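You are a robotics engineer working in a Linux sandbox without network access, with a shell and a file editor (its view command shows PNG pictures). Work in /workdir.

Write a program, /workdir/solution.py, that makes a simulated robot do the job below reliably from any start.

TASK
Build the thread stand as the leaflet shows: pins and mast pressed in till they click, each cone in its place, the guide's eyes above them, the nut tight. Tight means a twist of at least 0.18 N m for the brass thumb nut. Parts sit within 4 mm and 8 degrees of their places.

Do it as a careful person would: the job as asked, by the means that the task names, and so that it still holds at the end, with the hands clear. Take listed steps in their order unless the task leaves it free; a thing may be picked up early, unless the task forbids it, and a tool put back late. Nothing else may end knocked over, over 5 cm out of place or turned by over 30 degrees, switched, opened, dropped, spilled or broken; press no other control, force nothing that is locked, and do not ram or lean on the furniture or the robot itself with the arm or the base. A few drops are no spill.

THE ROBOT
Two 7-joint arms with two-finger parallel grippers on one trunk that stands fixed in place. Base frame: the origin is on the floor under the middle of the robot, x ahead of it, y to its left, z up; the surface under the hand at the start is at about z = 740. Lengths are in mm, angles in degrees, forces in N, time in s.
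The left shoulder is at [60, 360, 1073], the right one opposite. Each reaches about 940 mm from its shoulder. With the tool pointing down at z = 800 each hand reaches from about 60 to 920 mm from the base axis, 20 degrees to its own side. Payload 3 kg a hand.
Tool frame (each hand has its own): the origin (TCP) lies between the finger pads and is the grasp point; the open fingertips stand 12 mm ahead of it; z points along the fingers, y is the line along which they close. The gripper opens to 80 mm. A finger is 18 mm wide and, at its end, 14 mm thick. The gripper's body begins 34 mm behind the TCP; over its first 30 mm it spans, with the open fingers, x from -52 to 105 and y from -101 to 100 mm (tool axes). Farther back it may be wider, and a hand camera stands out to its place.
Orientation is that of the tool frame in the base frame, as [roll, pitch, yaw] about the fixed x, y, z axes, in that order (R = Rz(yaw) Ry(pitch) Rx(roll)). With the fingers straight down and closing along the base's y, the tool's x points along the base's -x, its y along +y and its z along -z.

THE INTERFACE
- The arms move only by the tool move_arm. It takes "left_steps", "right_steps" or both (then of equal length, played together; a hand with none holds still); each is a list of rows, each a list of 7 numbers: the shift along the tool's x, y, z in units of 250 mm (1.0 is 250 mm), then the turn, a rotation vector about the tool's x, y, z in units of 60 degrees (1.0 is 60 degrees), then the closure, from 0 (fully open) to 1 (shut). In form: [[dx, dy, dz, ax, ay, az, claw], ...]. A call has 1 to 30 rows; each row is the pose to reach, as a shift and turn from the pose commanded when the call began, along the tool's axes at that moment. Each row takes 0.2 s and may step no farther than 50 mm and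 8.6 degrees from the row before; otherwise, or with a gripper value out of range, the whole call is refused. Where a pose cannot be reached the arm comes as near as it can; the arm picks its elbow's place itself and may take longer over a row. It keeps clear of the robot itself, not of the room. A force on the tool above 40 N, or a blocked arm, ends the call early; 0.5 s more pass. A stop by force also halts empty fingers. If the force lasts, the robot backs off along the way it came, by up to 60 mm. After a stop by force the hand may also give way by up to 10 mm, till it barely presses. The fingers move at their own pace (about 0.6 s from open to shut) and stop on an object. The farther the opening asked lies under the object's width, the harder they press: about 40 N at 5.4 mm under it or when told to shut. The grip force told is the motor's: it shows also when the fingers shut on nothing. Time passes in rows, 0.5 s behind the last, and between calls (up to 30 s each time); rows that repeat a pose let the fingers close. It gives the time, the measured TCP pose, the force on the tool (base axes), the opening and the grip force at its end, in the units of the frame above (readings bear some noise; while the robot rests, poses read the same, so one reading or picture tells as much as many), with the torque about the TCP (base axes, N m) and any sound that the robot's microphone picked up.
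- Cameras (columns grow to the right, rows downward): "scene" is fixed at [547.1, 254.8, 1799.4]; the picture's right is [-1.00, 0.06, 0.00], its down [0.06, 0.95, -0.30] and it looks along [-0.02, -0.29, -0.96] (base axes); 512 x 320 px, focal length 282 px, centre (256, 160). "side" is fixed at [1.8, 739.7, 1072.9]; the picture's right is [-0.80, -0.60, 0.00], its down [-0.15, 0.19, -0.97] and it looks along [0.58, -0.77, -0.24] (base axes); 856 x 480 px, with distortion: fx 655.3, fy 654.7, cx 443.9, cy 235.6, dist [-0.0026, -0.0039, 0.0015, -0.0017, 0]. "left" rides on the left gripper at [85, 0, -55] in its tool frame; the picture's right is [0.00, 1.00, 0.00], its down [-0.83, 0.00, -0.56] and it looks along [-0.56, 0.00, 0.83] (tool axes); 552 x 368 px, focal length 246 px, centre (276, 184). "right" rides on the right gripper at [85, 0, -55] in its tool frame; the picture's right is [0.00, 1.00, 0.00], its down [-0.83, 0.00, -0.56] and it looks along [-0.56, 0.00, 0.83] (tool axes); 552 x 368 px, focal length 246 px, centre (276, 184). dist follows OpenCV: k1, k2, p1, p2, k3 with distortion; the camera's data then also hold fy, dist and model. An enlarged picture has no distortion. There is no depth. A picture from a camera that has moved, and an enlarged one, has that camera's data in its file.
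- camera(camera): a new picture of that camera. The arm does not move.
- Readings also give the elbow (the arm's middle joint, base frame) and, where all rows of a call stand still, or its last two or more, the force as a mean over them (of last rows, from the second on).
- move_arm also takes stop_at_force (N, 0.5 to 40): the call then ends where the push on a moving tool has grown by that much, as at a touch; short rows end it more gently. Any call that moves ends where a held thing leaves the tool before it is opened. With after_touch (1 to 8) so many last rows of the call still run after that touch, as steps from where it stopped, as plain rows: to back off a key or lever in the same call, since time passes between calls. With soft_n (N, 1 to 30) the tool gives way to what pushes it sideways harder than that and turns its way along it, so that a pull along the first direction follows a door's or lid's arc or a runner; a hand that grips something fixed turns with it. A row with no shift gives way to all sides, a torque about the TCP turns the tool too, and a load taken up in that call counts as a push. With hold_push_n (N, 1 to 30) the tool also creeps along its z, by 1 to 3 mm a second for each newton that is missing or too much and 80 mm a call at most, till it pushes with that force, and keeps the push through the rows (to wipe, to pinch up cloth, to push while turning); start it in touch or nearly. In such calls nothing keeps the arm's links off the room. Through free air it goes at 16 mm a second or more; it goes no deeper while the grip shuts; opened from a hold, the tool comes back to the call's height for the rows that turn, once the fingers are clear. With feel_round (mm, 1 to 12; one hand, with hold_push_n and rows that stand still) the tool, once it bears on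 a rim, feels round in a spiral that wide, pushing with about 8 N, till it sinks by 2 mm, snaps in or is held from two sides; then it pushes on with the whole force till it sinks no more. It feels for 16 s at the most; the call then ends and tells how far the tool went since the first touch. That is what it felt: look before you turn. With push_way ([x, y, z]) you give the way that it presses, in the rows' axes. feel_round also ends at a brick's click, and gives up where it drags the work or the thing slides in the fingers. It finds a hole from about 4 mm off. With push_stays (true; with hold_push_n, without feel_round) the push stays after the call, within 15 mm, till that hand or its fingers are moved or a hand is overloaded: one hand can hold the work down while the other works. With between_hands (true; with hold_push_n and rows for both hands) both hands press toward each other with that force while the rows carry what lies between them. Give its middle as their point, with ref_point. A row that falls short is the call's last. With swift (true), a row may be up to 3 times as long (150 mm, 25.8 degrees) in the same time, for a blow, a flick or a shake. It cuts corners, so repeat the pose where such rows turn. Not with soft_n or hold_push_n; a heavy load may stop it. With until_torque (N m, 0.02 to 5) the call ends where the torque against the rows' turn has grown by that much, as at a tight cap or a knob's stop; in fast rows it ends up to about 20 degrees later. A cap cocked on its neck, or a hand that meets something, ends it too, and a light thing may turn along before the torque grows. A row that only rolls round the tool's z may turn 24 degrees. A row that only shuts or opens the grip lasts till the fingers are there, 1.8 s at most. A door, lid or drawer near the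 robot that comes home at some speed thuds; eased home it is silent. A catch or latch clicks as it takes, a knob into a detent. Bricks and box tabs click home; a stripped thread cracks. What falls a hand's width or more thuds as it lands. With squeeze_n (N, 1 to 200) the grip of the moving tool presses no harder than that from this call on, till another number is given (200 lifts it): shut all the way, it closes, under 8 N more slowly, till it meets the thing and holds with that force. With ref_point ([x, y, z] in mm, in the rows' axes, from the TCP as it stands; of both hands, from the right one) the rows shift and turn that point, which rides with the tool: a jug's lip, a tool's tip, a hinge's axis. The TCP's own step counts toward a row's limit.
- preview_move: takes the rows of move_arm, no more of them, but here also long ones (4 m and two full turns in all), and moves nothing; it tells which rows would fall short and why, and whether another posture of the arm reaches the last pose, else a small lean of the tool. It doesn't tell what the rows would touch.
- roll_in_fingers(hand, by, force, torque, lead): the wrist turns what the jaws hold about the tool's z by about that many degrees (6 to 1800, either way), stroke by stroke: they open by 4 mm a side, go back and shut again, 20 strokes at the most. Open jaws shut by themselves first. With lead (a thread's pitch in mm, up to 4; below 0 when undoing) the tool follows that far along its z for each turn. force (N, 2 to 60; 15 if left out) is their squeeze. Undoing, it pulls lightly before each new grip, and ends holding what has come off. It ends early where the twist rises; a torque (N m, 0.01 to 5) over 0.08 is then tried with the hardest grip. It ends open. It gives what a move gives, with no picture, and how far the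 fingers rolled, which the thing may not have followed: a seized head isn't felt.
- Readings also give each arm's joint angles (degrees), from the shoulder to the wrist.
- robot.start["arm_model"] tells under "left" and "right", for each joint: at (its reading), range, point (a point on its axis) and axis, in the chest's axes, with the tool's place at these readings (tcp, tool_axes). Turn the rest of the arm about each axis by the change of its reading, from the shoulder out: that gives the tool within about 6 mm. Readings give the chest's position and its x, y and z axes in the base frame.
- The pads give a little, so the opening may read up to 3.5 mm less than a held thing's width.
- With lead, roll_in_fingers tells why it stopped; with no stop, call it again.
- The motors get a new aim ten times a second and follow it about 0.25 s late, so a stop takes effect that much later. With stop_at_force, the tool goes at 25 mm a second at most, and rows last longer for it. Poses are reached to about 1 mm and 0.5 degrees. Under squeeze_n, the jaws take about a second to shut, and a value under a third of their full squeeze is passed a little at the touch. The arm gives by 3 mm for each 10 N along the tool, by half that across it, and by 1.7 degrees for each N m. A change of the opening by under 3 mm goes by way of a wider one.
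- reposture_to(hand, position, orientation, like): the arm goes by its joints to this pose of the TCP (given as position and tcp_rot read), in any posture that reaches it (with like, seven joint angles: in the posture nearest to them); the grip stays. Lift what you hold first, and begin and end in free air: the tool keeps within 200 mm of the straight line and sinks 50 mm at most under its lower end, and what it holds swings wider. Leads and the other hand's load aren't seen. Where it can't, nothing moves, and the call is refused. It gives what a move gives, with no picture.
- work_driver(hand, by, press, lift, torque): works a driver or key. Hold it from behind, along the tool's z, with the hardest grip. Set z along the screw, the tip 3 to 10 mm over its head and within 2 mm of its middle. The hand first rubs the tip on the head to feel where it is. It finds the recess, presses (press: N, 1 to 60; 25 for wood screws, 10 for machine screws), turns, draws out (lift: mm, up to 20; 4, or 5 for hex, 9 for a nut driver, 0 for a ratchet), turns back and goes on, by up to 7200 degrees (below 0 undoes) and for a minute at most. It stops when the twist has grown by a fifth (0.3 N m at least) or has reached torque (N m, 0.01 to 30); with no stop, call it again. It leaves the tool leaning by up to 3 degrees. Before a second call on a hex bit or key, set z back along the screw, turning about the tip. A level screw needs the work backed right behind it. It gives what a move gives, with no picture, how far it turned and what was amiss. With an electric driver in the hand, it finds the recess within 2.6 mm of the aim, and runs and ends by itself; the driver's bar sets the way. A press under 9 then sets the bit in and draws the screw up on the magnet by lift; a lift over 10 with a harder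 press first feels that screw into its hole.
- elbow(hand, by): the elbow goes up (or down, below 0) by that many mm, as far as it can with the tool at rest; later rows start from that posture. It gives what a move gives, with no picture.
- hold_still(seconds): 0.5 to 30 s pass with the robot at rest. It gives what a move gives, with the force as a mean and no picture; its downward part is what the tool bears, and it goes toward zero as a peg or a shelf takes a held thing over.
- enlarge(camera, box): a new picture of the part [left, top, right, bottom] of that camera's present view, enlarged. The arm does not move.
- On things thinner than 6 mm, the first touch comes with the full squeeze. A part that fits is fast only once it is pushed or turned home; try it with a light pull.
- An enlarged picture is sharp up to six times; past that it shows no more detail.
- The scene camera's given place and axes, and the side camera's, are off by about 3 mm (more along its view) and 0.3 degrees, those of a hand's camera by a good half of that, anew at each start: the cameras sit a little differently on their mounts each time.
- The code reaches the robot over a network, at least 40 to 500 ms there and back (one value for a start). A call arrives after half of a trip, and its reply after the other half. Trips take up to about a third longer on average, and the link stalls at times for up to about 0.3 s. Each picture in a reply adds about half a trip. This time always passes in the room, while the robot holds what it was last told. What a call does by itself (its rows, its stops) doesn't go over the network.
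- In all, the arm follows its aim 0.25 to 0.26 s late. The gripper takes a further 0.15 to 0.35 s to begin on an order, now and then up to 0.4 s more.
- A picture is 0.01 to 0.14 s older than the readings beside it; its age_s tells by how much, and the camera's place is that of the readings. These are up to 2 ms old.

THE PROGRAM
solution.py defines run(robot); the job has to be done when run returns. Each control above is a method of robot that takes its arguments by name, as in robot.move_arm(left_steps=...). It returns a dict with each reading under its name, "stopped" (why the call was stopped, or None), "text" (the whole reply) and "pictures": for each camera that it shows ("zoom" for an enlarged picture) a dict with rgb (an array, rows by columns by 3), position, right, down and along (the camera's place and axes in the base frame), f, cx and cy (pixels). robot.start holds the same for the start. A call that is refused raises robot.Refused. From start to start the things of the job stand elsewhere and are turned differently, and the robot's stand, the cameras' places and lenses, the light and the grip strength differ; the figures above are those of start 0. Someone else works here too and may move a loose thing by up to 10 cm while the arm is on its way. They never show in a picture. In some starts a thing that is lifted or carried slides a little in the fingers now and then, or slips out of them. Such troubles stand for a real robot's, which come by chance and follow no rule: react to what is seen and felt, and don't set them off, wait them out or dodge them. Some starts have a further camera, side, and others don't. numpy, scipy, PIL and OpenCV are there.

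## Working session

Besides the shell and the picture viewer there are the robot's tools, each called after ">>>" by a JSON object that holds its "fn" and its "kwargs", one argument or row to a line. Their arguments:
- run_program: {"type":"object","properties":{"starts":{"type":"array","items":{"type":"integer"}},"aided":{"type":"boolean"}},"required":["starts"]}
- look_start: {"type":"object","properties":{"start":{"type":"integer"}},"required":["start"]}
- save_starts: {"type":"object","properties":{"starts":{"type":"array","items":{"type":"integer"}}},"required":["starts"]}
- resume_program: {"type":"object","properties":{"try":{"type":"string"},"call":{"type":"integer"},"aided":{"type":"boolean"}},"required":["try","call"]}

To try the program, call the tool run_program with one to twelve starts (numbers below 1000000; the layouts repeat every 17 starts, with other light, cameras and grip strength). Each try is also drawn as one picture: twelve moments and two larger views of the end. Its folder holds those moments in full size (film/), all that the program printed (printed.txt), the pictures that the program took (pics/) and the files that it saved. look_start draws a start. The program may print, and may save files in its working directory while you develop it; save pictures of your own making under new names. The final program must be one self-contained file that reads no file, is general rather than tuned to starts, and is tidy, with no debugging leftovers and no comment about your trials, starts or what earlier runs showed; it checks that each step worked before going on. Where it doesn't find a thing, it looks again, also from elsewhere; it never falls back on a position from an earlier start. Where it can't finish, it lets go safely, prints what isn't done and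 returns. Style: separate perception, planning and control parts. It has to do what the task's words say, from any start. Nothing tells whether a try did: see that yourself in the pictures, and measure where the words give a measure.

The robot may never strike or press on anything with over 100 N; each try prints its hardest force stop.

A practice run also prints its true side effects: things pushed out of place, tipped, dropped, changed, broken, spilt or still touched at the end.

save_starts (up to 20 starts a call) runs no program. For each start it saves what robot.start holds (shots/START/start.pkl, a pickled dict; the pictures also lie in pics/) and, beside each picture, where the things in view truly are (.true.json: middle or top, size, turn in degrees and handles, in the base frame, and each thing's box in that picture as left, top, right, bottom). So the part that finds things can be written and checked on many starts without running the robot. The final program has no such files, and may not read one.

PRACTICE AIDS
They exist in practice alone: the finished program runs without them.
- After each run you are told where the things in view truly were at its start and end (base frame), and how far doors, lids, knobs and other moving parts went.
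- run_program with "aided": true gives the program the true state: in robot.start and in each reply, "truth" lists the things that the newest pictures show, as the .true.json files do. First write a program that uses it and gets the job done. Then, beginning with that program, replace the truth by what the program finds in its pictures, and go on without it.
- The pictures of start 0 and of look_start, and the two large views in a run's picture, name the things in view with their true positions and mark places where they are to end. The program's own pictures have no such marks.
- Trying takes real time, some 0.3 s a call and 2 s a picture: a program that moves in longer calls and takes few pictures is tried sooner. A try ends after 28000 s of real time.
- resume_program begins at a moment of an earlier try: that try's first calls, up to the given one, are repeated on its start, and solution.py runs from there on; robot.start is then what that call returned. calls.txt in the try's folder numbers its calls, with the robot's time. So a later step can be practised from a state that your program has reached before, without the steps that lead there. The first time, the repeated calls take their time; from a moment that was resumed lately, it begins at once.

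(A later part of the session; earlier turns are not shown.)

```bash
cd /workdir && cat src/80_finder.py src/85_handling.py
```

```text
# ======================================================================================
# Control: finding the things, at the start and whenever one is not where it was
# ======================================================================================

STOCK = {"leaflet": 1, "base": 1, "block": 1, "red cone": 1, "yellow cone": 1, "blue cone": 1, "mast": 1,
         "guide": 1, "disc": 3, "insert": 3, "nut": 1, "pin": 3}


class Finder:
    def __init__(self, crew):
        self.crew = crew

    @property
    def scene(self):
        return self.crew.scene

    def begin(self):
        """Finds the mat, calibrates the hand cameras on it and finds all things."""
        crew, mat = self.crew, self.locate_mat()
        crew.set_scene(mat)
        for hand in crew.hands:
            hand.move(at_height(hand.T, max(hand.T[2, 3], 1080)))
        pictures = {hand: crew.overview(hand) for hand in crew.hands}
        views = [View(picture) for hand in crew.hands for picture in pictures[hand]]
        mat = fit_edges(MAT, mat, views, 25, prior([30, 30, 0.1], [0.01, 0.01, 4]), finest=2.5).T
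        for hand in crew.hands:
            hand.calibration = calibrate(pictures[hand], mat)
        views = [View(picture, hand.calibration) for hand in crew.hands for picture in pictures[hand]]
        crew.set_scene(fit_edges(MAT, mat, views, 4, prior([5, 5, 0.01], [0.01, 0.01, 1]), finest=1.5).T)
        self.take_stock(views, fallen=False)
        self.scene.find_clutter(views)
        if self.missing():
            self.search_everywhere()

    def locate_mat(self):
        """The mat's rough pose, from the first pictures, or else from new ones with the hands higher and nearer to the robot."""
        body, cameras = self.crew.body, ("scene", "left", "right")
        pictures = body.robot.start["pictures"]
        for _ in range(3):
            mat = find_mat([View(pictures[name]) for name in cameras if name in pictures])
            if mat is not None:
                return mat
            for hand in self.crew.hands:
                hand.move(shift(-60, 0, 80) @ hand.T, stop_at_force=10)
            pictures = {name: body.call("camera", camera=name)["pictures"][name] for name in cameras}
        raise Lost("the mat is nowhere to be found")

    def lack(self, name):
        return STOCK[name] - sum(not thing.in_doubt for thing in self.scene.all(name))

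    def missing(self):
        return any(self.lack(name) > 0 for name in STOCK)

    def take_stock(self, views, near=None, fallen=True):
        """Adds to the scene what it lacks and the views show, anywhere or near a place."""
        scene = self.scene
        if self.lack("leaflet") > 0 and (T := find_leaflet(scene.floor, views)) is not None:
            scene.add(Thing(KINDS["leaflet"], T))
        for name in STOCK:
            kind = KINDS[name]
            if name == "pin" and self.lack(name) > 0:
                scene.find_in_block(views)
            if name == "leaflet" or self.lack(name) <= 0:
                continue
            for thing in scene.candidates(kind, views, scene.floor.places(4.0 * kind.grain, near, 300), self.lack(name), fallen):
                plain = thing.rating > SURE and not (fallen and kind.falls)
                if plain or self.examine(thing):
                    scene.add(thing)
                if self.lack(name) == 0:
                    break

    def examine(self, thing):
        """Whether close views from two sides bear the thing out. They improve its pose."""
        scene, kind = self.scene, thing.kind
        views = [view.behind(scene.blockers(but=[thing])) for view in self.crew.look_closely(thing)]
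        if not views:
            return thing.rating > SURE
        fit = max((refined(kind, thing.T, scene.floor, views, level, 7 * kind.grain) for level in {kind.is_level(thing.T), False}),
                  key=lambda fit: fit.rating)
        if fit.rating + max(thing.rating - 0.55, 0) / 2 > 1.2 * LIKELY and scene.without([thing]).can_hold(kind, fit.T):
            thing.T, thing.rating = fit.T, fit.rating
            return True
        scene.phantoms.append(thing)
        return fit.seen < 0.25 and thing.rating > SURE

    def search_everywhere(self, views=(), looks=SEARCHES[0]):
        """Each hand looks over the table anew."""
        crew = self.crew
        more = [View(picture, hand.calibration) for hand in crew.hands for picture in crew.overview(hand, looks)]
        self.take_stock([*views, *more])
        if self.missing():
            self.scene.phantoms.clear()

    def insist_on(self, name, known):
        """Searches, each time from other places, till a thing of that name is known."""
        for looks in SEARCHES[1:] + SEARCHES:
            if known(name):
                return
            print(f"looking for the {name}")
            with contextlib.suppress(Trouble):
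                self.search_everywhere(looks=looks)
        if not known(name):
            raise Lost(f"the {name} is nowhere to be found")

    def is_elsewhere(self, thing):
        """Whether a part that should be in its seat turns up at another place; if so, it is taken out of the seat."""
        place, thing.in_doubt = self.below(thing), True
        try:
            views = self.crew.look_over(place)
            self.take_stock(views, place)
            if self.lack(thing.kind.name) > 0:
                self.search_everywhere(views)
        finally:
            thing.in_doubt = False
        if self.lack(thing.kind.name) < 0:
            self.scene.things.remove(thing)
        return thing not in self.scene.things

    def below(self, thing):
        return np.r_[thing.middle[:2], self.scene.floor.mat[2, 3]]

    def review(self, thing):
        """Looks round a thing's last place and finds anew whatever is not where it was."""
        scene, place = self.scene, self.below(thing)
        views = self.crew.look_over(place)
        if not scene.confirms(scene.base, views) or thing is scene.base:
            scene.find_base(views)
        for other in [other for other in scene.things if other.kind.name != "leaflet" and not other.built_in]:
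            if not (self.still_there(thing, views) if other is thing else scene.confirms(other, views)):
                scene.things.remove(other)
        self.take_stock(views, place)
        if self.missing():
            self.search_everywhere(views)

    def still_there(self, thing, views):
        """Whether a thing that gave trouble is where it was. One that keeps giving trouble is looked for afresh."""
        thing.reviews += 1
        if thing.reviews > 2:
            self.scene.phantoms.append(thing)
        return thing.reviews <= 2 and self.scene.confirms(thing, views, SURE) and (not thing.kind.falls or self.examine(thing))


# ======================================================================================
# Control: taking a part and setting it in
# ======================================================================================


class Handling:
    """One part's way, by a plan, from where it lies to another place on the mat."""

    def __init__(self, crew, plan):
        self.crew, self.scene, self.thing, self.plan = crew, crew.scene, plan.thing, plan
        self.hand, self.helper = plan.hand, crew.other(plan.hand)
        self.opening = plan.opening
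        self.touched = False
        self.taken_at = None

    def carry_out(self):
        self.thing.detours += 1
        self.pick()
        self.set_down(self.plan.goal)

    def reach(self):
        """Takes the fingers to the part, looking at it on the way."""
        hand, thing, grasp = self.hand, self.thing, self.plan.grasp
        thing.T = self.plan.part
        hand.asked_opening = self.opening
        self.crew.travel(hand, raised(thing.T @ grasp.T, HOVER))
        self.look_at_part()
        goal = thing.T @ grasp.T
        room = self.crew.room_for(hand, with_other=False)
        goal = raised(goal, max(0.8 - room.to_floor(fingers(round(self.opening)), [goal])[0], 0))
        hand.settle(raised(goal, HOVER - 10), 1.5)
        self.touched = True
        if hand.feel_to(raised(goal, 2), 8) > 3.5:
            raise Trouble(f"the fingers met something at the {thing.kind.name}")
        hand.settle(goal, 1.0)

    def pick(self):
        hand, thing, grasp = self.hand, self.thing, self.plan.grasp
        self.reach()
        hand.shut()
        if not -5 < hand.opening - grasp.width < 3:
            hand.open_to(self.opening)
            raise Trouble(f"the fingers did not get hold of the {thing.kind.name}")
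        self.take_hold()
        self.taken_at = hand.T
        if self.plan.way_out.any():
            hand.feel_to(shift(*self.plan.way_out) @ hand.T, 3, 8)
        if hand.feel_to(raised(hand.T, 15), 5, 12) > 6:
            raise Trouble(f"the {thing.kind.name} does not come free")
        hand.move(raised(hand.T, HOVER - 15), 15)

    def look_at_part(self):
        thing = self.thing
        view = self.crew.frame(self.hand, around(thing.middle, min(thing.shape.radius + 20, 120)))
        found, = measure([resting_estimate(thing)], [view], self.scene)
        if found.rating >= LIKELY:
            thing.T = found.T
        elif found.seen > 0.2 and not thing.reviews:
            raise Moved(thing)
        if thing.shape is PIN and thing.T[2, 2] < 0.9:
            T, plainness = pin_ends(thing.T, [view.behind(self.scene.blockers(but=[thing]))])
            if plainness > 0.5 and T[:3, 2] @ thing.T[:3, 2] < 0:
                thing.T = T
                raise Moved(thing)

    def take_hold(self):
        """Enters the part as the hand's load; the fingers have drawn it to their middle and squared it."""
        hand, grasp = self.hand, self.plan.grasp
        x, _, z = (inverse(hand.T) @ self.thing.T @ grasp.T)[:3, 3]
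        hand.load = Load(self.thing, shift(x, 0, z) @ inverse(grasp.T), grasp.width)

    def set_down(self, goal):
        hand = self.hand
        self.crew.travel(hand, raised(goal @ inverse(hand.load.held), 35))
        self.measure_load(self.thing.middle, [])
        tool = goal @ inverse(hand.load.held)
        hand.settle(raised(tool, 20), 1.5)
        hand.feel_to(raised(tool, -3), 3, 3)
        self.let_go()
        self.thing.T = settled(self.thing, self.scene.floor)

    def put_back(self):
        """Returns the part to where it was taken from."""
        tool = shift(*self.plan.way_out) @ self.taken_at
        self.crew.travel(self.hand, raised(tool, 110 if self.thing.shape is PIN else HOVER))
        self.hand.move(raised(tool, 40), 12, stop_at_force=8)
        self.hand.settle(raised(tool, 35))
        self.hand.feel_to(tool, 3, 4)
        self.let_go()

    def let_go(self):
        self.hand.open_to(self.opening - 3)
        self.hand.feel_to(self.retreat(), 10, 12)

    def retreat(self):
        """A pose at which the open fingers are clear of the part."""
        tool = self.hand.T
        if self.thing.shape is MAST and self.thing.T[2, 2] > 0.9:
            return tool @ shift(0, 0, -45)
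        top = apply(self.thing.T, self.thing.shape.points)[:, 2].max()
        return raised(tool, max(top + 40 - tool[2, 3], 45))

    def measure_load(self, target, hosts):
        """Looks at the held part from two sides and updates its pose in the fingers. Gives the hosts' estimates, improved."""
        crew, hand, thing = self.crew, self.hand, self.thing
        half = 55 if thing.shape in (CONE, DISC, GUIDE) else 40
        eye = (hand.T @ CAMERA)[:3, 3]
        own = in_picture(hand.T, target) and sight(eye, target, [thing], self.scene.blockers() + hand.in_own_view) > 0.2
        views = [crew.frame(hand, np.vstack([apply(thing.T, thing.shape.points), around(target, 25)]))] if own else []
        while len(views) < 2:
            view = crew.watch(self.helper, target, [thing] + [host.thing for host in hosts], [v.eye for v in views], half)
            if view is None:
                break
            views.append(view)
        if not views:
            raise Trouble(f"the {thing.kind.name} cannot be seen in the fingers")
        part, *hosts = measure([held_estimate(hand.load, hand.T), *hosts], views, self.scene)
        hand.load.held, thing.T = inverse(hand.T) @ part.T, part.T
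        return hosts


class Pushing(Handling):
    """A push that makes room for the fingers round a part."""

    def carry_out(self):
        hand, way = self.hand, self.plan.way_out
        self.reach()
        hand.feel_to(shift(*way) @ hand.T, 6, 8)
        hand.move(shift(*-4 * unit(way)) @ hand.T)
        self.thing.T = shift(*way) @ self.thing.T
        raise Moved(self.thing)


class Fitting(Handling):
    """A part's way to its seat in the stand."""

    secured = True      # whether the part is fast once it is in its seat
    SAG = 0.0           # how far it tips there once it is let go

    def __init__(self, crew, plan):
        super().__init__(crew, plan)
        self.seat = plan.seat
        self.spin = inverse(self.scene.base.T @ self.seat.T) @ plan.goal

    def carry_out(self):
        self.pick()
        try:
            self.insert()
        except Slipped as slip:
            if norm((self.thing.T - self.end)[:2, 3]) > 20:
                raise
            print(f"{slip} over its seat")
            self.let_go()
        self.verify()

    @property
    def end(self):
        """The part's pose at its seat; on a post it follows the post's lean."""
        end, host = self.scene.base.T @ self.seat.T @ self.spin, self.seat.host
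        if host is self.scene.base:
            return end
        along = (end[2, 3] - host.T[2, 3]) / host.T[2, 2]
        return pose(end[:3, :3], apply(host.T, [0, 0, along]))

    def above(self, height):
        """The tool's pose with the part that far above its seat."""
        lean = Z if self.seat.host is self.scene.base else self.seat.host.T[:3, 2]
        return shift(*(lean * min(height, self.seat.depth) + Z * max(height - self.seat.depth, 0))) @ self.end @ inverse(self.hand.load.held)

    @property
    def height(self):
        return self.thing.T[2, 3] - self.end[2, 3]

    @property
    def mouth(self):
        """Where the part first meets its host."""
        return apply(self.above(self.seat.depth) @ self.hand.load.held, np.zeros(3))

    def insert(self):
        """Sets the part in, in up to three goes, and lets go of it."""
        for _ in range(3):
            self.line_up()
            if self.seat_part():
                self.secured = True
                self.let_go()
                return
            self.hand.move(self.above(self.seat.depth + 16), 8, stop_at_force=12)
        raise Trouble(f"the {self.thing.kind.name} does not go in")

    def peek(self):
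        """A tool pose close over the seat from which the hand's own camera sees the mouth past the part, if there is one."""
        hand, over = self.hand, self.above(self.seat.depth + 16)
        room, mouth = self.crew.room_for(hand, with_other=False), self.mouth
        ways = [apply(turn(Z, angle), [aside, 0, up]) for aside, up in ((0, 0), (0, 15), (0, 30), (25, 10), (45, 10), (35, 35))
                for angle in range(0, 360, 45 if aside else 360)]
        for T in (shift(*way) @ over for way in ways):
            part = T @ hand.load.held
            blockers = self.scene.blockers(but=[self.thing]) + [(part, self.thing.shape), (T, fingers(round(hand.opening)))]
            eye = (T @ CAMERA)[:3, 3]
            if in_picture(T, mouth) and sight(eye, mouth, [self.seat.host], blockers, 8) > 0.75:
                if min(room.to_things(self.thing.shape, [part])[0], room.to_hand([T], hand.opening)[0]) > 11:
                    return T
        return over

    def line_up(self):
        """Brings the part just over its seat's mouth, by sight."""
        hand, depth, host = self.hand, self.seat.depth, self.seat.host
        self.crew.travel(hand, self.peek())
        estimate = resting_estimate(host, 3) if host is self.scene.base else post_estimate(host)
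        for _ in range(3):
            estimate, = self.measure_load(self.mouth, [estimate])
            self.enter_host(estimate)
            distance, angle = gap(hand.T, self.above(depth + 9))
            if distance < 3 and angle < 2:
                break
            hand.move(at_height(self.above(depth + 9), max(hand.T[2, 3], self.above(depth + 9)[2, 3])), 12)
            hand.settle(self.above(depth + 9), 1.5)
        hand.move(self.above(depth + 2.5), 4, rest=1)
        hand.settle(self.above(depth + 2.5))

    def enter_host(self, estimate):
        if estimate.rating < 0.8 * LIKELY and estimate.seen > 0.25:
            raise Moved(self.scene.base)
        if estimate.thing is self.scene.base:
            self.scene.move_base(estimate.T)
        else:
            estimate.thing.T = estimate.T

    def seat_part(self):
        slide = self.plan.slide
        return self.go_in(slide if slide else -1.5, 6) and self.height < max(slide, self.seat.slide) + 3

    def go_in(self, height, force):
        """Lowers the part to that height above its seat, feeling for the mouth if it bears on the rim."""
        hand, depth = self.hand, self.seat.depth
        if self.height > depth - 8:
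            hand.feel_to(self.above(max(depth - 9, height)), 2, 5)
        if self.height > depth - 4:
            hand.play([hand.T] * 3, hold_push_n=8, feel_round=4, push_way=(hand.T[:3, :3].T @ -Z).tolist())
        if self.height > depth - 4:
            return False
        hand.feel_to(self.above(height), 2.5 if depth < 30 else 6, force)
        return True

    def retreat(self):
        tool = super().retreat()
        if self.seat.host.shape is PIN:
            tool = at_height(tool, max(tool[2, 3], apply(self.seat.host.T, [0, 0, 100])[2] + 35))
        return tool

    def verify(self):
        """Looks whether the part sits in its seat, and takes it further down if it is caught above."""
        thing = self.thing
        for _ in range(3):
            found = self.look_at_seat()
            if found.rating < LIKELY and (found.seen > 0.15 or not self.secured):
                raise (Unseen if self.secured else Moved)(thing)
            if self.secured and (found.rating < LIKELY or found.T[2, 3] - self.end[2, 3] < 3):
                return
            thing.T = raised(self.end, found.T[2, 3] - self.end[2, 3])
            self.take_further()
        raise Trouble(f"the {thing.kind.name} stays above its seat")

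    def look_at_seat(self):
        """An estimate of the part that was let go: from where the hands are, or else from better places."""
        crew, thing = self.crew, self.thing
        thing.T, tall = self.end @ turn(X, self.SAG), thing.shape is MAST
        target = apply(thing.T, [0, 0, 255 if tall else thing.shape.middle[2]])
        half = 45 if tall else max(min(thing.shape.radius, 60), self.seat.depth * 0.7) + 15
        estimate = seated_estimate(thing, self.seat.depth)
        views = [crew.frame(hand, around(target, half), 1.2) for hand in crew.hands if in_picture(hand.T, target)]
        found = measure([estimate], views, self.scene)[0] if views else estimate
        if found.rating < SURE or found.T[2, 3] - thing.T[2, 3] > 2:
            views = []
            for hand in (self.helper, self.hand):
                views += filter(None, [crew.watch(hand, target, [thing], [view.eye for view in views], half)])
            found = measure([estimate], views, self.scene)[0] if views else found
        return found

    def take_further(self):
        """Grips the part anew where it is caught, and seats it."""
        hand, tool = self.hand, self.thing.T @ self.plan.grasp.T
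        tool = raised(tool, max(self.plan.slide - self.height, 0))
        self.crew.travel(hand, raised(tool, HOVER) if self.thing.shape is not MAST else tool @ shift(0, 0, -45))
        hand.feel_to(tool, 5)
        hand.shut()
        self.take_hold()
        self.secured |= self.seat_part()
        self.let_go()


class Hanging(Fitting):
    """The guide's way. Its bar hangs down a little till the nut clamps it."""

    SAG = 7.5


class Pressing(Fitting):
    """The way of a part that is pressed in till it clicks."""

    secured = False

    def seat_part(self):
        hand, body = self.hand, self.crew.body
        body.sounds = ""
        if not self.go_in(-1.5, 12):
            return False
        for force in (16, 22, 30):
            if "snap" in body.sounds:
                return True
            hand.move(raised(hand.T, -2 - force / 5), 1.5, rest=1, stop_at_force=force)
        return "snap" in body.sounds or self.holds_fast()

    def holds_fast(self):
        hand = self.hand
        hand.move(raised(hand.T, 2), 1)
        return hand.feel_to(raised(hand.T, 7), 1.5, 5) > 2.5


class Screwing(Fitting):
    """The nut's way onto the stud and down it."""

    secured = False
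    SNUG = 0.2                          # N m, at which rolling ends
    TIGHT = (0.3, 0.26, 0.22, 0.19)     # N m; the nut gets the first of these that the fingers can put on it
    SWEEP = 33.0                        # degrees, more than from one of the nut's flats to the next

    def seat_part(self):
        hand = self.hand
        hand.feel_to(self.above(self.seat.depth - 8), 1.5, 4)
        hand.load, self.thing.T = None, self.end
        for count in range(7):
            if (self.roll() or count >= 3) and any(self.twist(torque) for torque in self.TIGHT):
                return True
        raise Trouble("the nut does not get tight")

    def roll(self):
        """Runs the nut down for a while. Gives whether it has become snug."""
        hand = self.hand
        reply = self.crew.body.call("roll_in_fingers", hand=hand.name, by=1800, force=15, torque=self.SNUG, lead=1)
        floor = self.end[2, 3] + FINGERTIP + 2.5
        if hand.T[2, 3] < floor - 1:
            hand.asked_opening = self.opening
            hand.move(at_height(hand.T, floor), 2)
        return "torque" in str(reply["stopped"])

    def twist(self, torque):
        """Turns the nut on slowly, with the hardest grip. Gives whether the twist rose to that torque."""
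        hand = self.hand
        hand.asked_opening = self.opening
        if hand.arm.roll_sign * (hand.joints[6] - (hand.arm.low[6] + hand.arm.high[6]) / 2) > 0:
            hand.move(hand.T @ turn(Z, -self.SWEEP))
        hand.shut()
        if abs(hand.opening - self.plan.grasp.width) > 4:
            hand.open_to(self.opening)
            raise Moved(self.thing)
        stop = hand.play([hand.T @ turn(Z, angle) for angle in np.linspace(1, self.SWEEP, 30)], until_torque=torque)
        hand.open_to(self.opening)
        return "torque" in str(stop)
```

```bash
cd /workdir && cat src/90_job.py src/40_scene.py; ls runs/039_start214 | head -50; grep -a -E "PLAN|FOUND|PRINT|STOCK|EXAM" runs/039_start214/log.txt | cut -c1-170 | tail -40
```

```text
# ======================================================================================
# The job, in the leaflet's order
# ======================================================================================


@dataclass(eq=False)
class Step:
    title: str
    kind: str
    seat: tuple         # x, y, z in the base's frame
    depth: float
    slide: float
    host: str           # the title of the step whose part this one goes onto
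    way: type = Fitting
    thing: Thing = None


def leaflet_steps():
    """The leaflet's steps in groups; within a group the order is free."""
    sides = list(zip(("left", "middle", "right"), BOSSES, ("red", "yellow", "blue")))
    return [
        [Step(f"{side} pin", "pin", (*boss, 18), 12, 0, "", Pressing) for side, boss, _ in sides],
        [Step(f"{side} disc", "disc", (*boss, 30), 88, 24, f"{side} pin") for side, boss, _ in sides],
        [Step(f"{side} insert", "insert", (*boss, 38), 80, 24, f"{side} pin") for side, boss, _ in sides],
        [Step(f"{colour} cone", f"{colour} cone", (*boss, 38), 80, 18, f"{side} pin") for side, boss, colour in sides],
        [Step("mast", "mast", (*SOCKET, 18), 26, 0, "", Pressing)],
        [Step("guide", "guide", (*SOCKET, 278), 22, 0, "mast", Hanging)],
        [Step("nut", "nut", (*SOCKET, 288), 12, 0, "mast", Screwing)]]


class Job:
    PATIENCE = 7        # troubles that a group of steps may have, besides two for each step

    def __init__(self, robot):
        self.crew = Crew(robot)
        self.finder = Finder(self.crew)
        self.groups = leaflet_steps()
        self.handling = None

    @property
    def scene(self):
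        return self.crew.scene

    def undone(self, steps=None):
        return [step for step in (steps or sum(self.groups, [])) if step.thing is None]

    def seat(self, step):
        hosts = [s.thing for group in self.groups for s in group if s.title == step.host]
        return Seat(shift(*step.seat), step.depth, step.slide, hosts[0] if hosts else self.scene.base, step.way is Screwing)

    def build(self):
        for group in self.groups:
            troubles, failed = 0, []
            while self.undone(group):
                steps = self.undone(group)
                try:
                    self.advance(steps[troubles % len(steps)], failed)
                except Trouble as trouble:
                    troubles += 1
                    if troubles > self.PATIENCE + 2 * len(group):
                        raise
                    print(f"{trouble}; trying again")
                    if self.handling and not isinstance(trouble, (Moved, Slipped)):
                        failed.append(self.handling.plan)
                    self.recover(trouble)

    def advance(self, step, failed):
        """Does the step, or sets a part down where it makes the step easier."""
        crew, scene = self.crew, self.scene
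        self.handling = None
        self.finder.insist_on("base", scene.all)
        self.finder.insist_on(step.kind, scene.loose)
        things = sorted(scene.loose(step.kind), key=lambda t: (t.T[2, 2] < 0.999, norm(t.middle - scene.base.middle)))
        plan = plan_step(crew.hands, scene, things, self.seat(step), failed)
        if plan is None:
            self.finder.review(things[0])
            raise Trouble(f"there is no way to take the {step.kind}")
        self.handling = (step.way if plan.seat else Pushing if plan.goal is None else Handling)(crew, plan)
        try:
            self.handling.carry_out()
        except Unseen:
            if self.finder.is_elsewhere(plan.thing):
                raise Trouble(f"the {step.kind} has not stayed in its seat") from None
            print(f"the {step.kind} is hard to see in its seat, but it is nowhere else")
        if plan.seat:
            step.thing, plan.thing.built_in = plan.thing, True
            print(f"{step.title}: done")

    def recover(self, trouble):
        """Frees the hand and finds what is no longer where it was."""
        handling = self.handling
        doubtful = [trouble.thing] if isinstance(trouble, Moved) else []
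        if handling and handling.touched and handling.thing in self.scene.things:
            doubtful += [handling.thing] if handling.thing not in doubtful else []
            self.free(handling)
        for thing in doubtful:
            with contextlib.suppress(Trouble):
                self.finder.review(thing)

    @staticmethod
    def free(handling):
        """Takes the hand up and away; what it holds goes back to where it was taken from."""
        hand = handling.hand
        for _ in range(3):
            try:
                hand.feel_to(raised(hand.T, 40), 8, 15)
                if hand.load:
                    handling.put_back()
                return hand.open_to(handling.opening)
            except Trouble as trouble:
                print(trouble)

    def finish(self):
        """Lets go of what is held, takes the hands away and tells how far the job has come."""
        if self.handling and self.handling.hand.load:
            self.free(self.handling)
        for hand in self.crew.hands if self.scene else ():
            with contextlib.suppress(Trouble):
                self.crew.park(hand)
        undone = [step.title for step in self.undone()]
        print(f"Not done: {', '.join(undone)}." if undone else "The thread stand is built.")


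def run(robot):
    job = Job(robot)
    try:
        job.finder.begin()
        job.build()
    except Exception as error:      # whatever has gone wrong, the hands still have to let go and leave
        print(f"Giving up: {error!r}")
    job.finish()


# ======================================================================================
# Perception: what is known of the table
# ======================================================================================


@dataclass(eq=False)
class Thing:
    kind: Kind
    T: np.ndarray
    rating: float = 1.0
    built_in: bool = False
    in_doubt: bool = False
    detours: int = 0            # how often it has been set down elsewhere
    reviews: int = 0            # how often it has been missed and then found where it was

    @property
    def shape(self):
        return self.kind.shape

    @property
    def middle(self):
        return apply(self.T, self.shape.middle)


class Scene:
    def __init__(self, mat):
        self.floor = Floor(mat)
        self.things = []
        self.phantoms = []      # things that were looked for in vain where they seemed to be
        self.clutter = np.zeros((0, 3))

    @property
    def base(self):
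        return self.all("base")[0]

    def loose(self, name):
        return [thing for thing in self.all(name) if not thing.built_in]

    def all(self, name):
        return [thing for thing in self.things if thing.kind.name == name]

    def blockers(self, but=()):
        return [(thing.T, thing.shape) for thing in self.things if thing not in but]

    def taken(self, points, depth=0.0):
        """Whether the points lie inside a known thing."""
        inside = np.zeros(len(points), bool)
        for thing in self.things:
            close = np.linalg.norm(points - thing.middle, axis=1) < thing.shape.radius - min(depth, 0)
            inside[close] |= thing.shape.distance(apply(inverse(thing.T), points[close])) < -depth
        return inside

    def can_hold(self, kind, T):
        """Whether a part could be there: not in the floor or in a known thing, and not in the air."""
        depth = self.floor.depth(kind.shape, T)
        borne = depth > -5 or self.without(self.all("leaflet")).taken(apply(T, kind.shape.points), -5).any()
        return (borne and depth < 5 or kind.symmetry) and self.taken(apply(T, kind.shape.core), -1).mean() < 0.2

    def without(self, things):
        scene = copy.copy(self)
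        scene.things = [thing for thing in self.things if thing not in things]
        return scene

    def move_base(self, T):
        """Sets the base's pose, and with it that of all that is built in."""
        change = T @ inverse(self.base.T)
        for thing in self.things:
            if thing.built_in:
                thing.T = change @ thing.T
        self.floor.set_plate(T)

    def confirms(self, thing, views, proof=None):
        """Whether the views bear the thing's pose out, with the rating asked as proof; with none asked, also if they can't tell."""
        views = [view.behind(self.blockers(but=[thing])) for view in views]
        views = [view for view in views if view.shows(apply(thing.T, thing.shape.core)).mean() > (0.5 if proof else 0.9)]
        if not views:
            return not proof
        fit = best_fit(thing.kind, [thing.T], views, 3, resting_estimate(thing, 2.0).belief)
        if fit.rating > SURE and not thing.built_in:
            thing.T, thing.rating = fit.T, fit.rating
        return fit.rating > (proof or 0.8 * LIKELY)

    def candidates(self, kind, views, places, count, fallen):
        """Things of that kind that the views seem to show at these places and that are not known, the likelier first.

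        After a fall a thing may lean in more ways, and lie on others.
        """
        views = [view.behind(self.blockers()) for view in views]
        places = places[np.any([view.shows(places + 25 * Z, -30) for view in views], 0)] if views else places[:0]
        lifts = [CRADLE_HEIGHT, 0] if kind.shape is MAST else [0, CRADLE_HEIGHT, 2 * CRADLE_HEIGHT] if fallen and kind.falls else [0]
        trust = lambda fit: fit.rating - 0.2 * sum(other.kind is kind and alike(kind, fit.T, other.T) for other in self.phantoms)
        for lift in lifts:
            free = places[~self.taken(places + (5 + lift) * Z)] + lift * Z
            if lift and kind.shape is not MAST:
                free = free[self.without(self.all("leaflet")).taken(free, -min(kind.shape.radius, 40))]
            fits = [fit for tilt in kind.tilts + kind.falls * fallen for fit in search(kind, tilt, self.floor, free, views, 5 + count)]
            for fit in sorted(fits, key=trust, reverse=True):
                if trust(fit) > LIKELY and self.can_hold(kind, fit.T):
                    yield Thing(kind, fit.T, trust(fit))

    def add(self, thing):
        self.things.append(thing)
        if thing.shape is BASE:
            thing.built_in = True
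            self.move_base(thing.T)

    def find_in_block(self, views):
        """Adds the pins that stand in the block's holes."""
        for block, hole in itertools.product(self.all("block"), BLOCK_HOLES):
            pin = Thing(KINDS["pin"], block.T @ shift(*hole))
            if not self.taken(pin.middle[None], -2).any() and self.confirms(pin, views, 0.8 * LIKELY):
                self.add(pin)

    def find_base(self, views):
        """Looks for the base, with what is built in, round its last place."""
        floor = Floor(self.floor.mat)
        fits = search(KINDS["base"], 0, floor, floor.places(12.0, self.base.middle, 140), views, 8)
        fit = max(fits, key=lambda fit: fit.rating, default=None)
        if fit and fit.rating > LIKELY:
            self.move_base(fit.T)

    def find_clutter(self, views):
        """Fills, as heaps, the room above the table that shows bright colours in every view and is no known thing."""
        places = self.floor.places(8.0)
        points = np.vstack([places + height * Z for height in np.arange(4, 110, 8)])
        votes = np.zeros((2, len(points)))
        for view in views:
            index = np.flatnonzero(view.shows(points))
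            bright = cv2.morphologyEx(view.tints["bright"].astype(np.uint8), cv2.MORPH_CLOSE, np.ones((21, 21))) > 0
            known = np.zeros(bright.shape, np.uint8)
            for thing in self.things:
                if thing.kind.name != "leaflet":
                    cv2.fillConvexPoly(known, cv2.convexHull(view.project(apply(thing.T, thing.shape.points)).clip(-2000, 2000).astype(np.int32)), 1)
            unknown = cv2.morphologyEx((bright & (cv2.dilate(known, np.ones((9, 9))) == 0)).astype(np.uint8), cv2.MORPH_OPEN, np.ones((25, 25)))
            votes[0, index] += view.read(unknown, points[index])
            votes[1, index] += ~view.read(bright | (known > 0), points[index])
        full = (votes[0] > 0) & (votes[1] == 0) & ~self.taken(points, -8)
        bare = ~full.reshape(-1, len(places))[:3].any(0)
        from_rim = cKDTree(places[bare, :2]).query(points[:, :2])[0]
        self.clutter = points[full & (from_rim > 1) & (points[:, 2] < TABLE_HEIGHT + 35 + 1.5 * from_rim)]
calls.txt
film
film.png
fits
log.txt
pics
printed.txt
solution.py
state0043.pkl
state0072.pkl
state0096.pkl
state0123.pkl
state0143.pkl
state0170.pkl
state0197.pkl
state0218.pkl
state0249.pkl
state0273.pkl
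state0297.pkl
state0321.pkl
state0348.pkl
state0367.pkl
state0392.pkl
state0417.pkl
state0442.pkl
state0467.pkl
state0496.pkl
state0529.pkl
state0554.pkl
state0573.pkl
state0595.pkl
state0616.pkl
state0637.pkl
state0663.pkl
state0684.pkl
state0691.pkl
state0718.pkl
stock001.pkl
stock022.pkl
stock040.pkl
stock043.pkl
stock056.pkl
stock072.pkl
stock075.pkl
stock078.pkl
stock081.pkl
stock084.pkl
stock088.pkl
stock091.pkl
stock096.pkl
FOUND mast 0.73 [750.7  184.53 755.52] tilt 90 head 15.7 ERR [0.7 0.5 0.5] tilt 90 22s
PLAN mast [751. 185. 756.] push left cost 0.00 pitch 0.0 h -20 op 0 slide 0.0 out [  7. -30.   0.] pick y 103  19s
PRINT the mast is not where it was; trying again
f074 EXAM mast True 2 r 0.64->0.68 [758. 152. 755.] -> [755.4 160.6 757.6] tilt 89 ERR [ 0.4 -0.4  2.6] tilt 90
STOCK 3 (array([756.91754861, 154.78605555, 748.97833   ]),) []
PLAN mast [755. 161. 758.] push left cost 0.00 pitch 0.0 h 9 op 0 slide 0.0 out [ 14. -27.   0.] pick y 28  6s
PRINT the mast is not where it was; trying again
f077 EXAM mast True 2 r 0.55->0.58 [764. 134. 757.] -> [758.9 162.2 755.5] tilt 89 ERR [0.9 0.2 0.5] tilt 90
STOCK 3 (array([767.23239742, 134.52055638, 748.97833   ]),) []
PLAN mast [759. 162. 756.] push left cost 0.00 pitch 0.0 h 9 op 0 slide 0.0 out [ 14. -28.   0.] pick y 26  5s
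PRINT the mast is not where it was; trying again
STOCK 3 (array([771.32483752, 134.26065141, 748.97833   ]),) ['mast']
f080 EXAM mast True 2 r 0.66->0.59 [762. 162. 755.] -> [762.2 161.4 754.6] tilt 90 ERR [ 1.2 -0.6 -0.4] tilt 90
FOUND mast 0.59 [762.2  161.42 754.62] tilt 90 head 11.4 ERR [ 1.2 -0.6 -0.4] tilt 90 36s
PLAN mast [762. 161. 755.] push left cost 0.00 pitch 0.0 h 48 op 0 slide 0.0 out [ -3. -31.   0.] pick y -5  24s
PRINT the mast is not where it was; trying again
STOCK 3 (array([758.8653184 , 133.26767518, 748.97833   ]),) ['mast']
f083 EXAM mast True 2 r 0.64->0.66 [760. 161. 756.] -> [759.8 160.7 755.3] tilt 90 ERR [ 0.8 -0.3  0.3] tilt 90
FOUND mast 0.66 [759.83 160.68 755.26] tilt 90 head 8.8 ERR [ 0.8 -0.3  0.3] tilt 90 26s
PLAN mast [760. 161. 755.] push left cost 0.00 pitch 0.0 h 7 op 0 slide 0.0 out [ 14. -28.   0.] pick y 26  26s
PRINT the mast is not where it was; trying again
f086 EXAM mast False 2 r 0.58->0.58 [769. 131. 756.] -> [768.8 130.5 756. ] tilt 90 ERR [  5.8 -30.5   1. ] tilt 90
STOCK 3 (array([772.78668763, 131.59038775, 748.97833   ]),) ['mast']
f087 EXAM mast True 2 r 0.66->0.45 [754. 215. 762.] -> [758.7 187.8 754.9] tilt 90 ERR [-4.3 26.8 -0.1] tilt 90
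FOUND mast 0.45 [758.7  187.78 754.88] tilt 90 head 0.5 ERR [-2.3 25.8 -0.1] tilt 90 28s
PLAN mast [759. 188. 755.] push left cost 0.00 pitch 0.0 h 44 op 0 slide 0.0 out [ 23. -51.   0.] pick y -66  1s
PRINT the mast is not where it was; trying again
STOCK 3 (array([781.7847339 , 136.73186398, 748.97833   ]),) ['mast']
f090 EXAM mast True 2 r 0.71->0.47 [766. 224. 755.] -> [768.8 192.6 755.9] tilt 90 ERR [-3.2 33.6  0.9] tilt 90
FOUND mast 0.47 [768.77 192.57 755.87] tilt 90 head -178.5 ERR [ 5.8 31.6  0.9] tilt 90 36s
PLAN mast [769. 193. 756.] push left cost 0.00 pitch 0.0 h 97 op 0 slide 0.0 out [ 18. -25.   0.] pick y -55  20s
PRINT SKIPPING: the mast is not where it was
PLAN mast [787. 169. 756.] push left cost 0.00 pitch 0.0 h 63 op 0 slide 0.0 out [ -6. -30.   0.] pick y 80  3s
PRINT the mast is not where it was; trying again
f094 EXAM mast False 2 r 0.62->0.62 [783. 140. 756.] -> [782.6 140.4 755.8] tilt 91 ERR [  1.6 -16.6   0.8] tilt 90
STOCK 3 (array([779.43495856, 140.99765557, 748.97833   ]),) ['mast']
f095 EXAM mast True 2 r 0.58->0.58 [780. 156. 770.] -> [781.7 157.2 754.5] tilt 90 ERR [ 0.7  0.2 -0.5] tilt 90
FOUND mast 0.58 [781.69 157.23 754.51] tilt 90 head 2.8 ERR [ 0.7  0.2 -0.5] tilt 90 36s
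PRINT Giving up: AttributeError("'NoneType' object has no attribute 'kind'")
PRINT Not done: mast, guide, nut.
```

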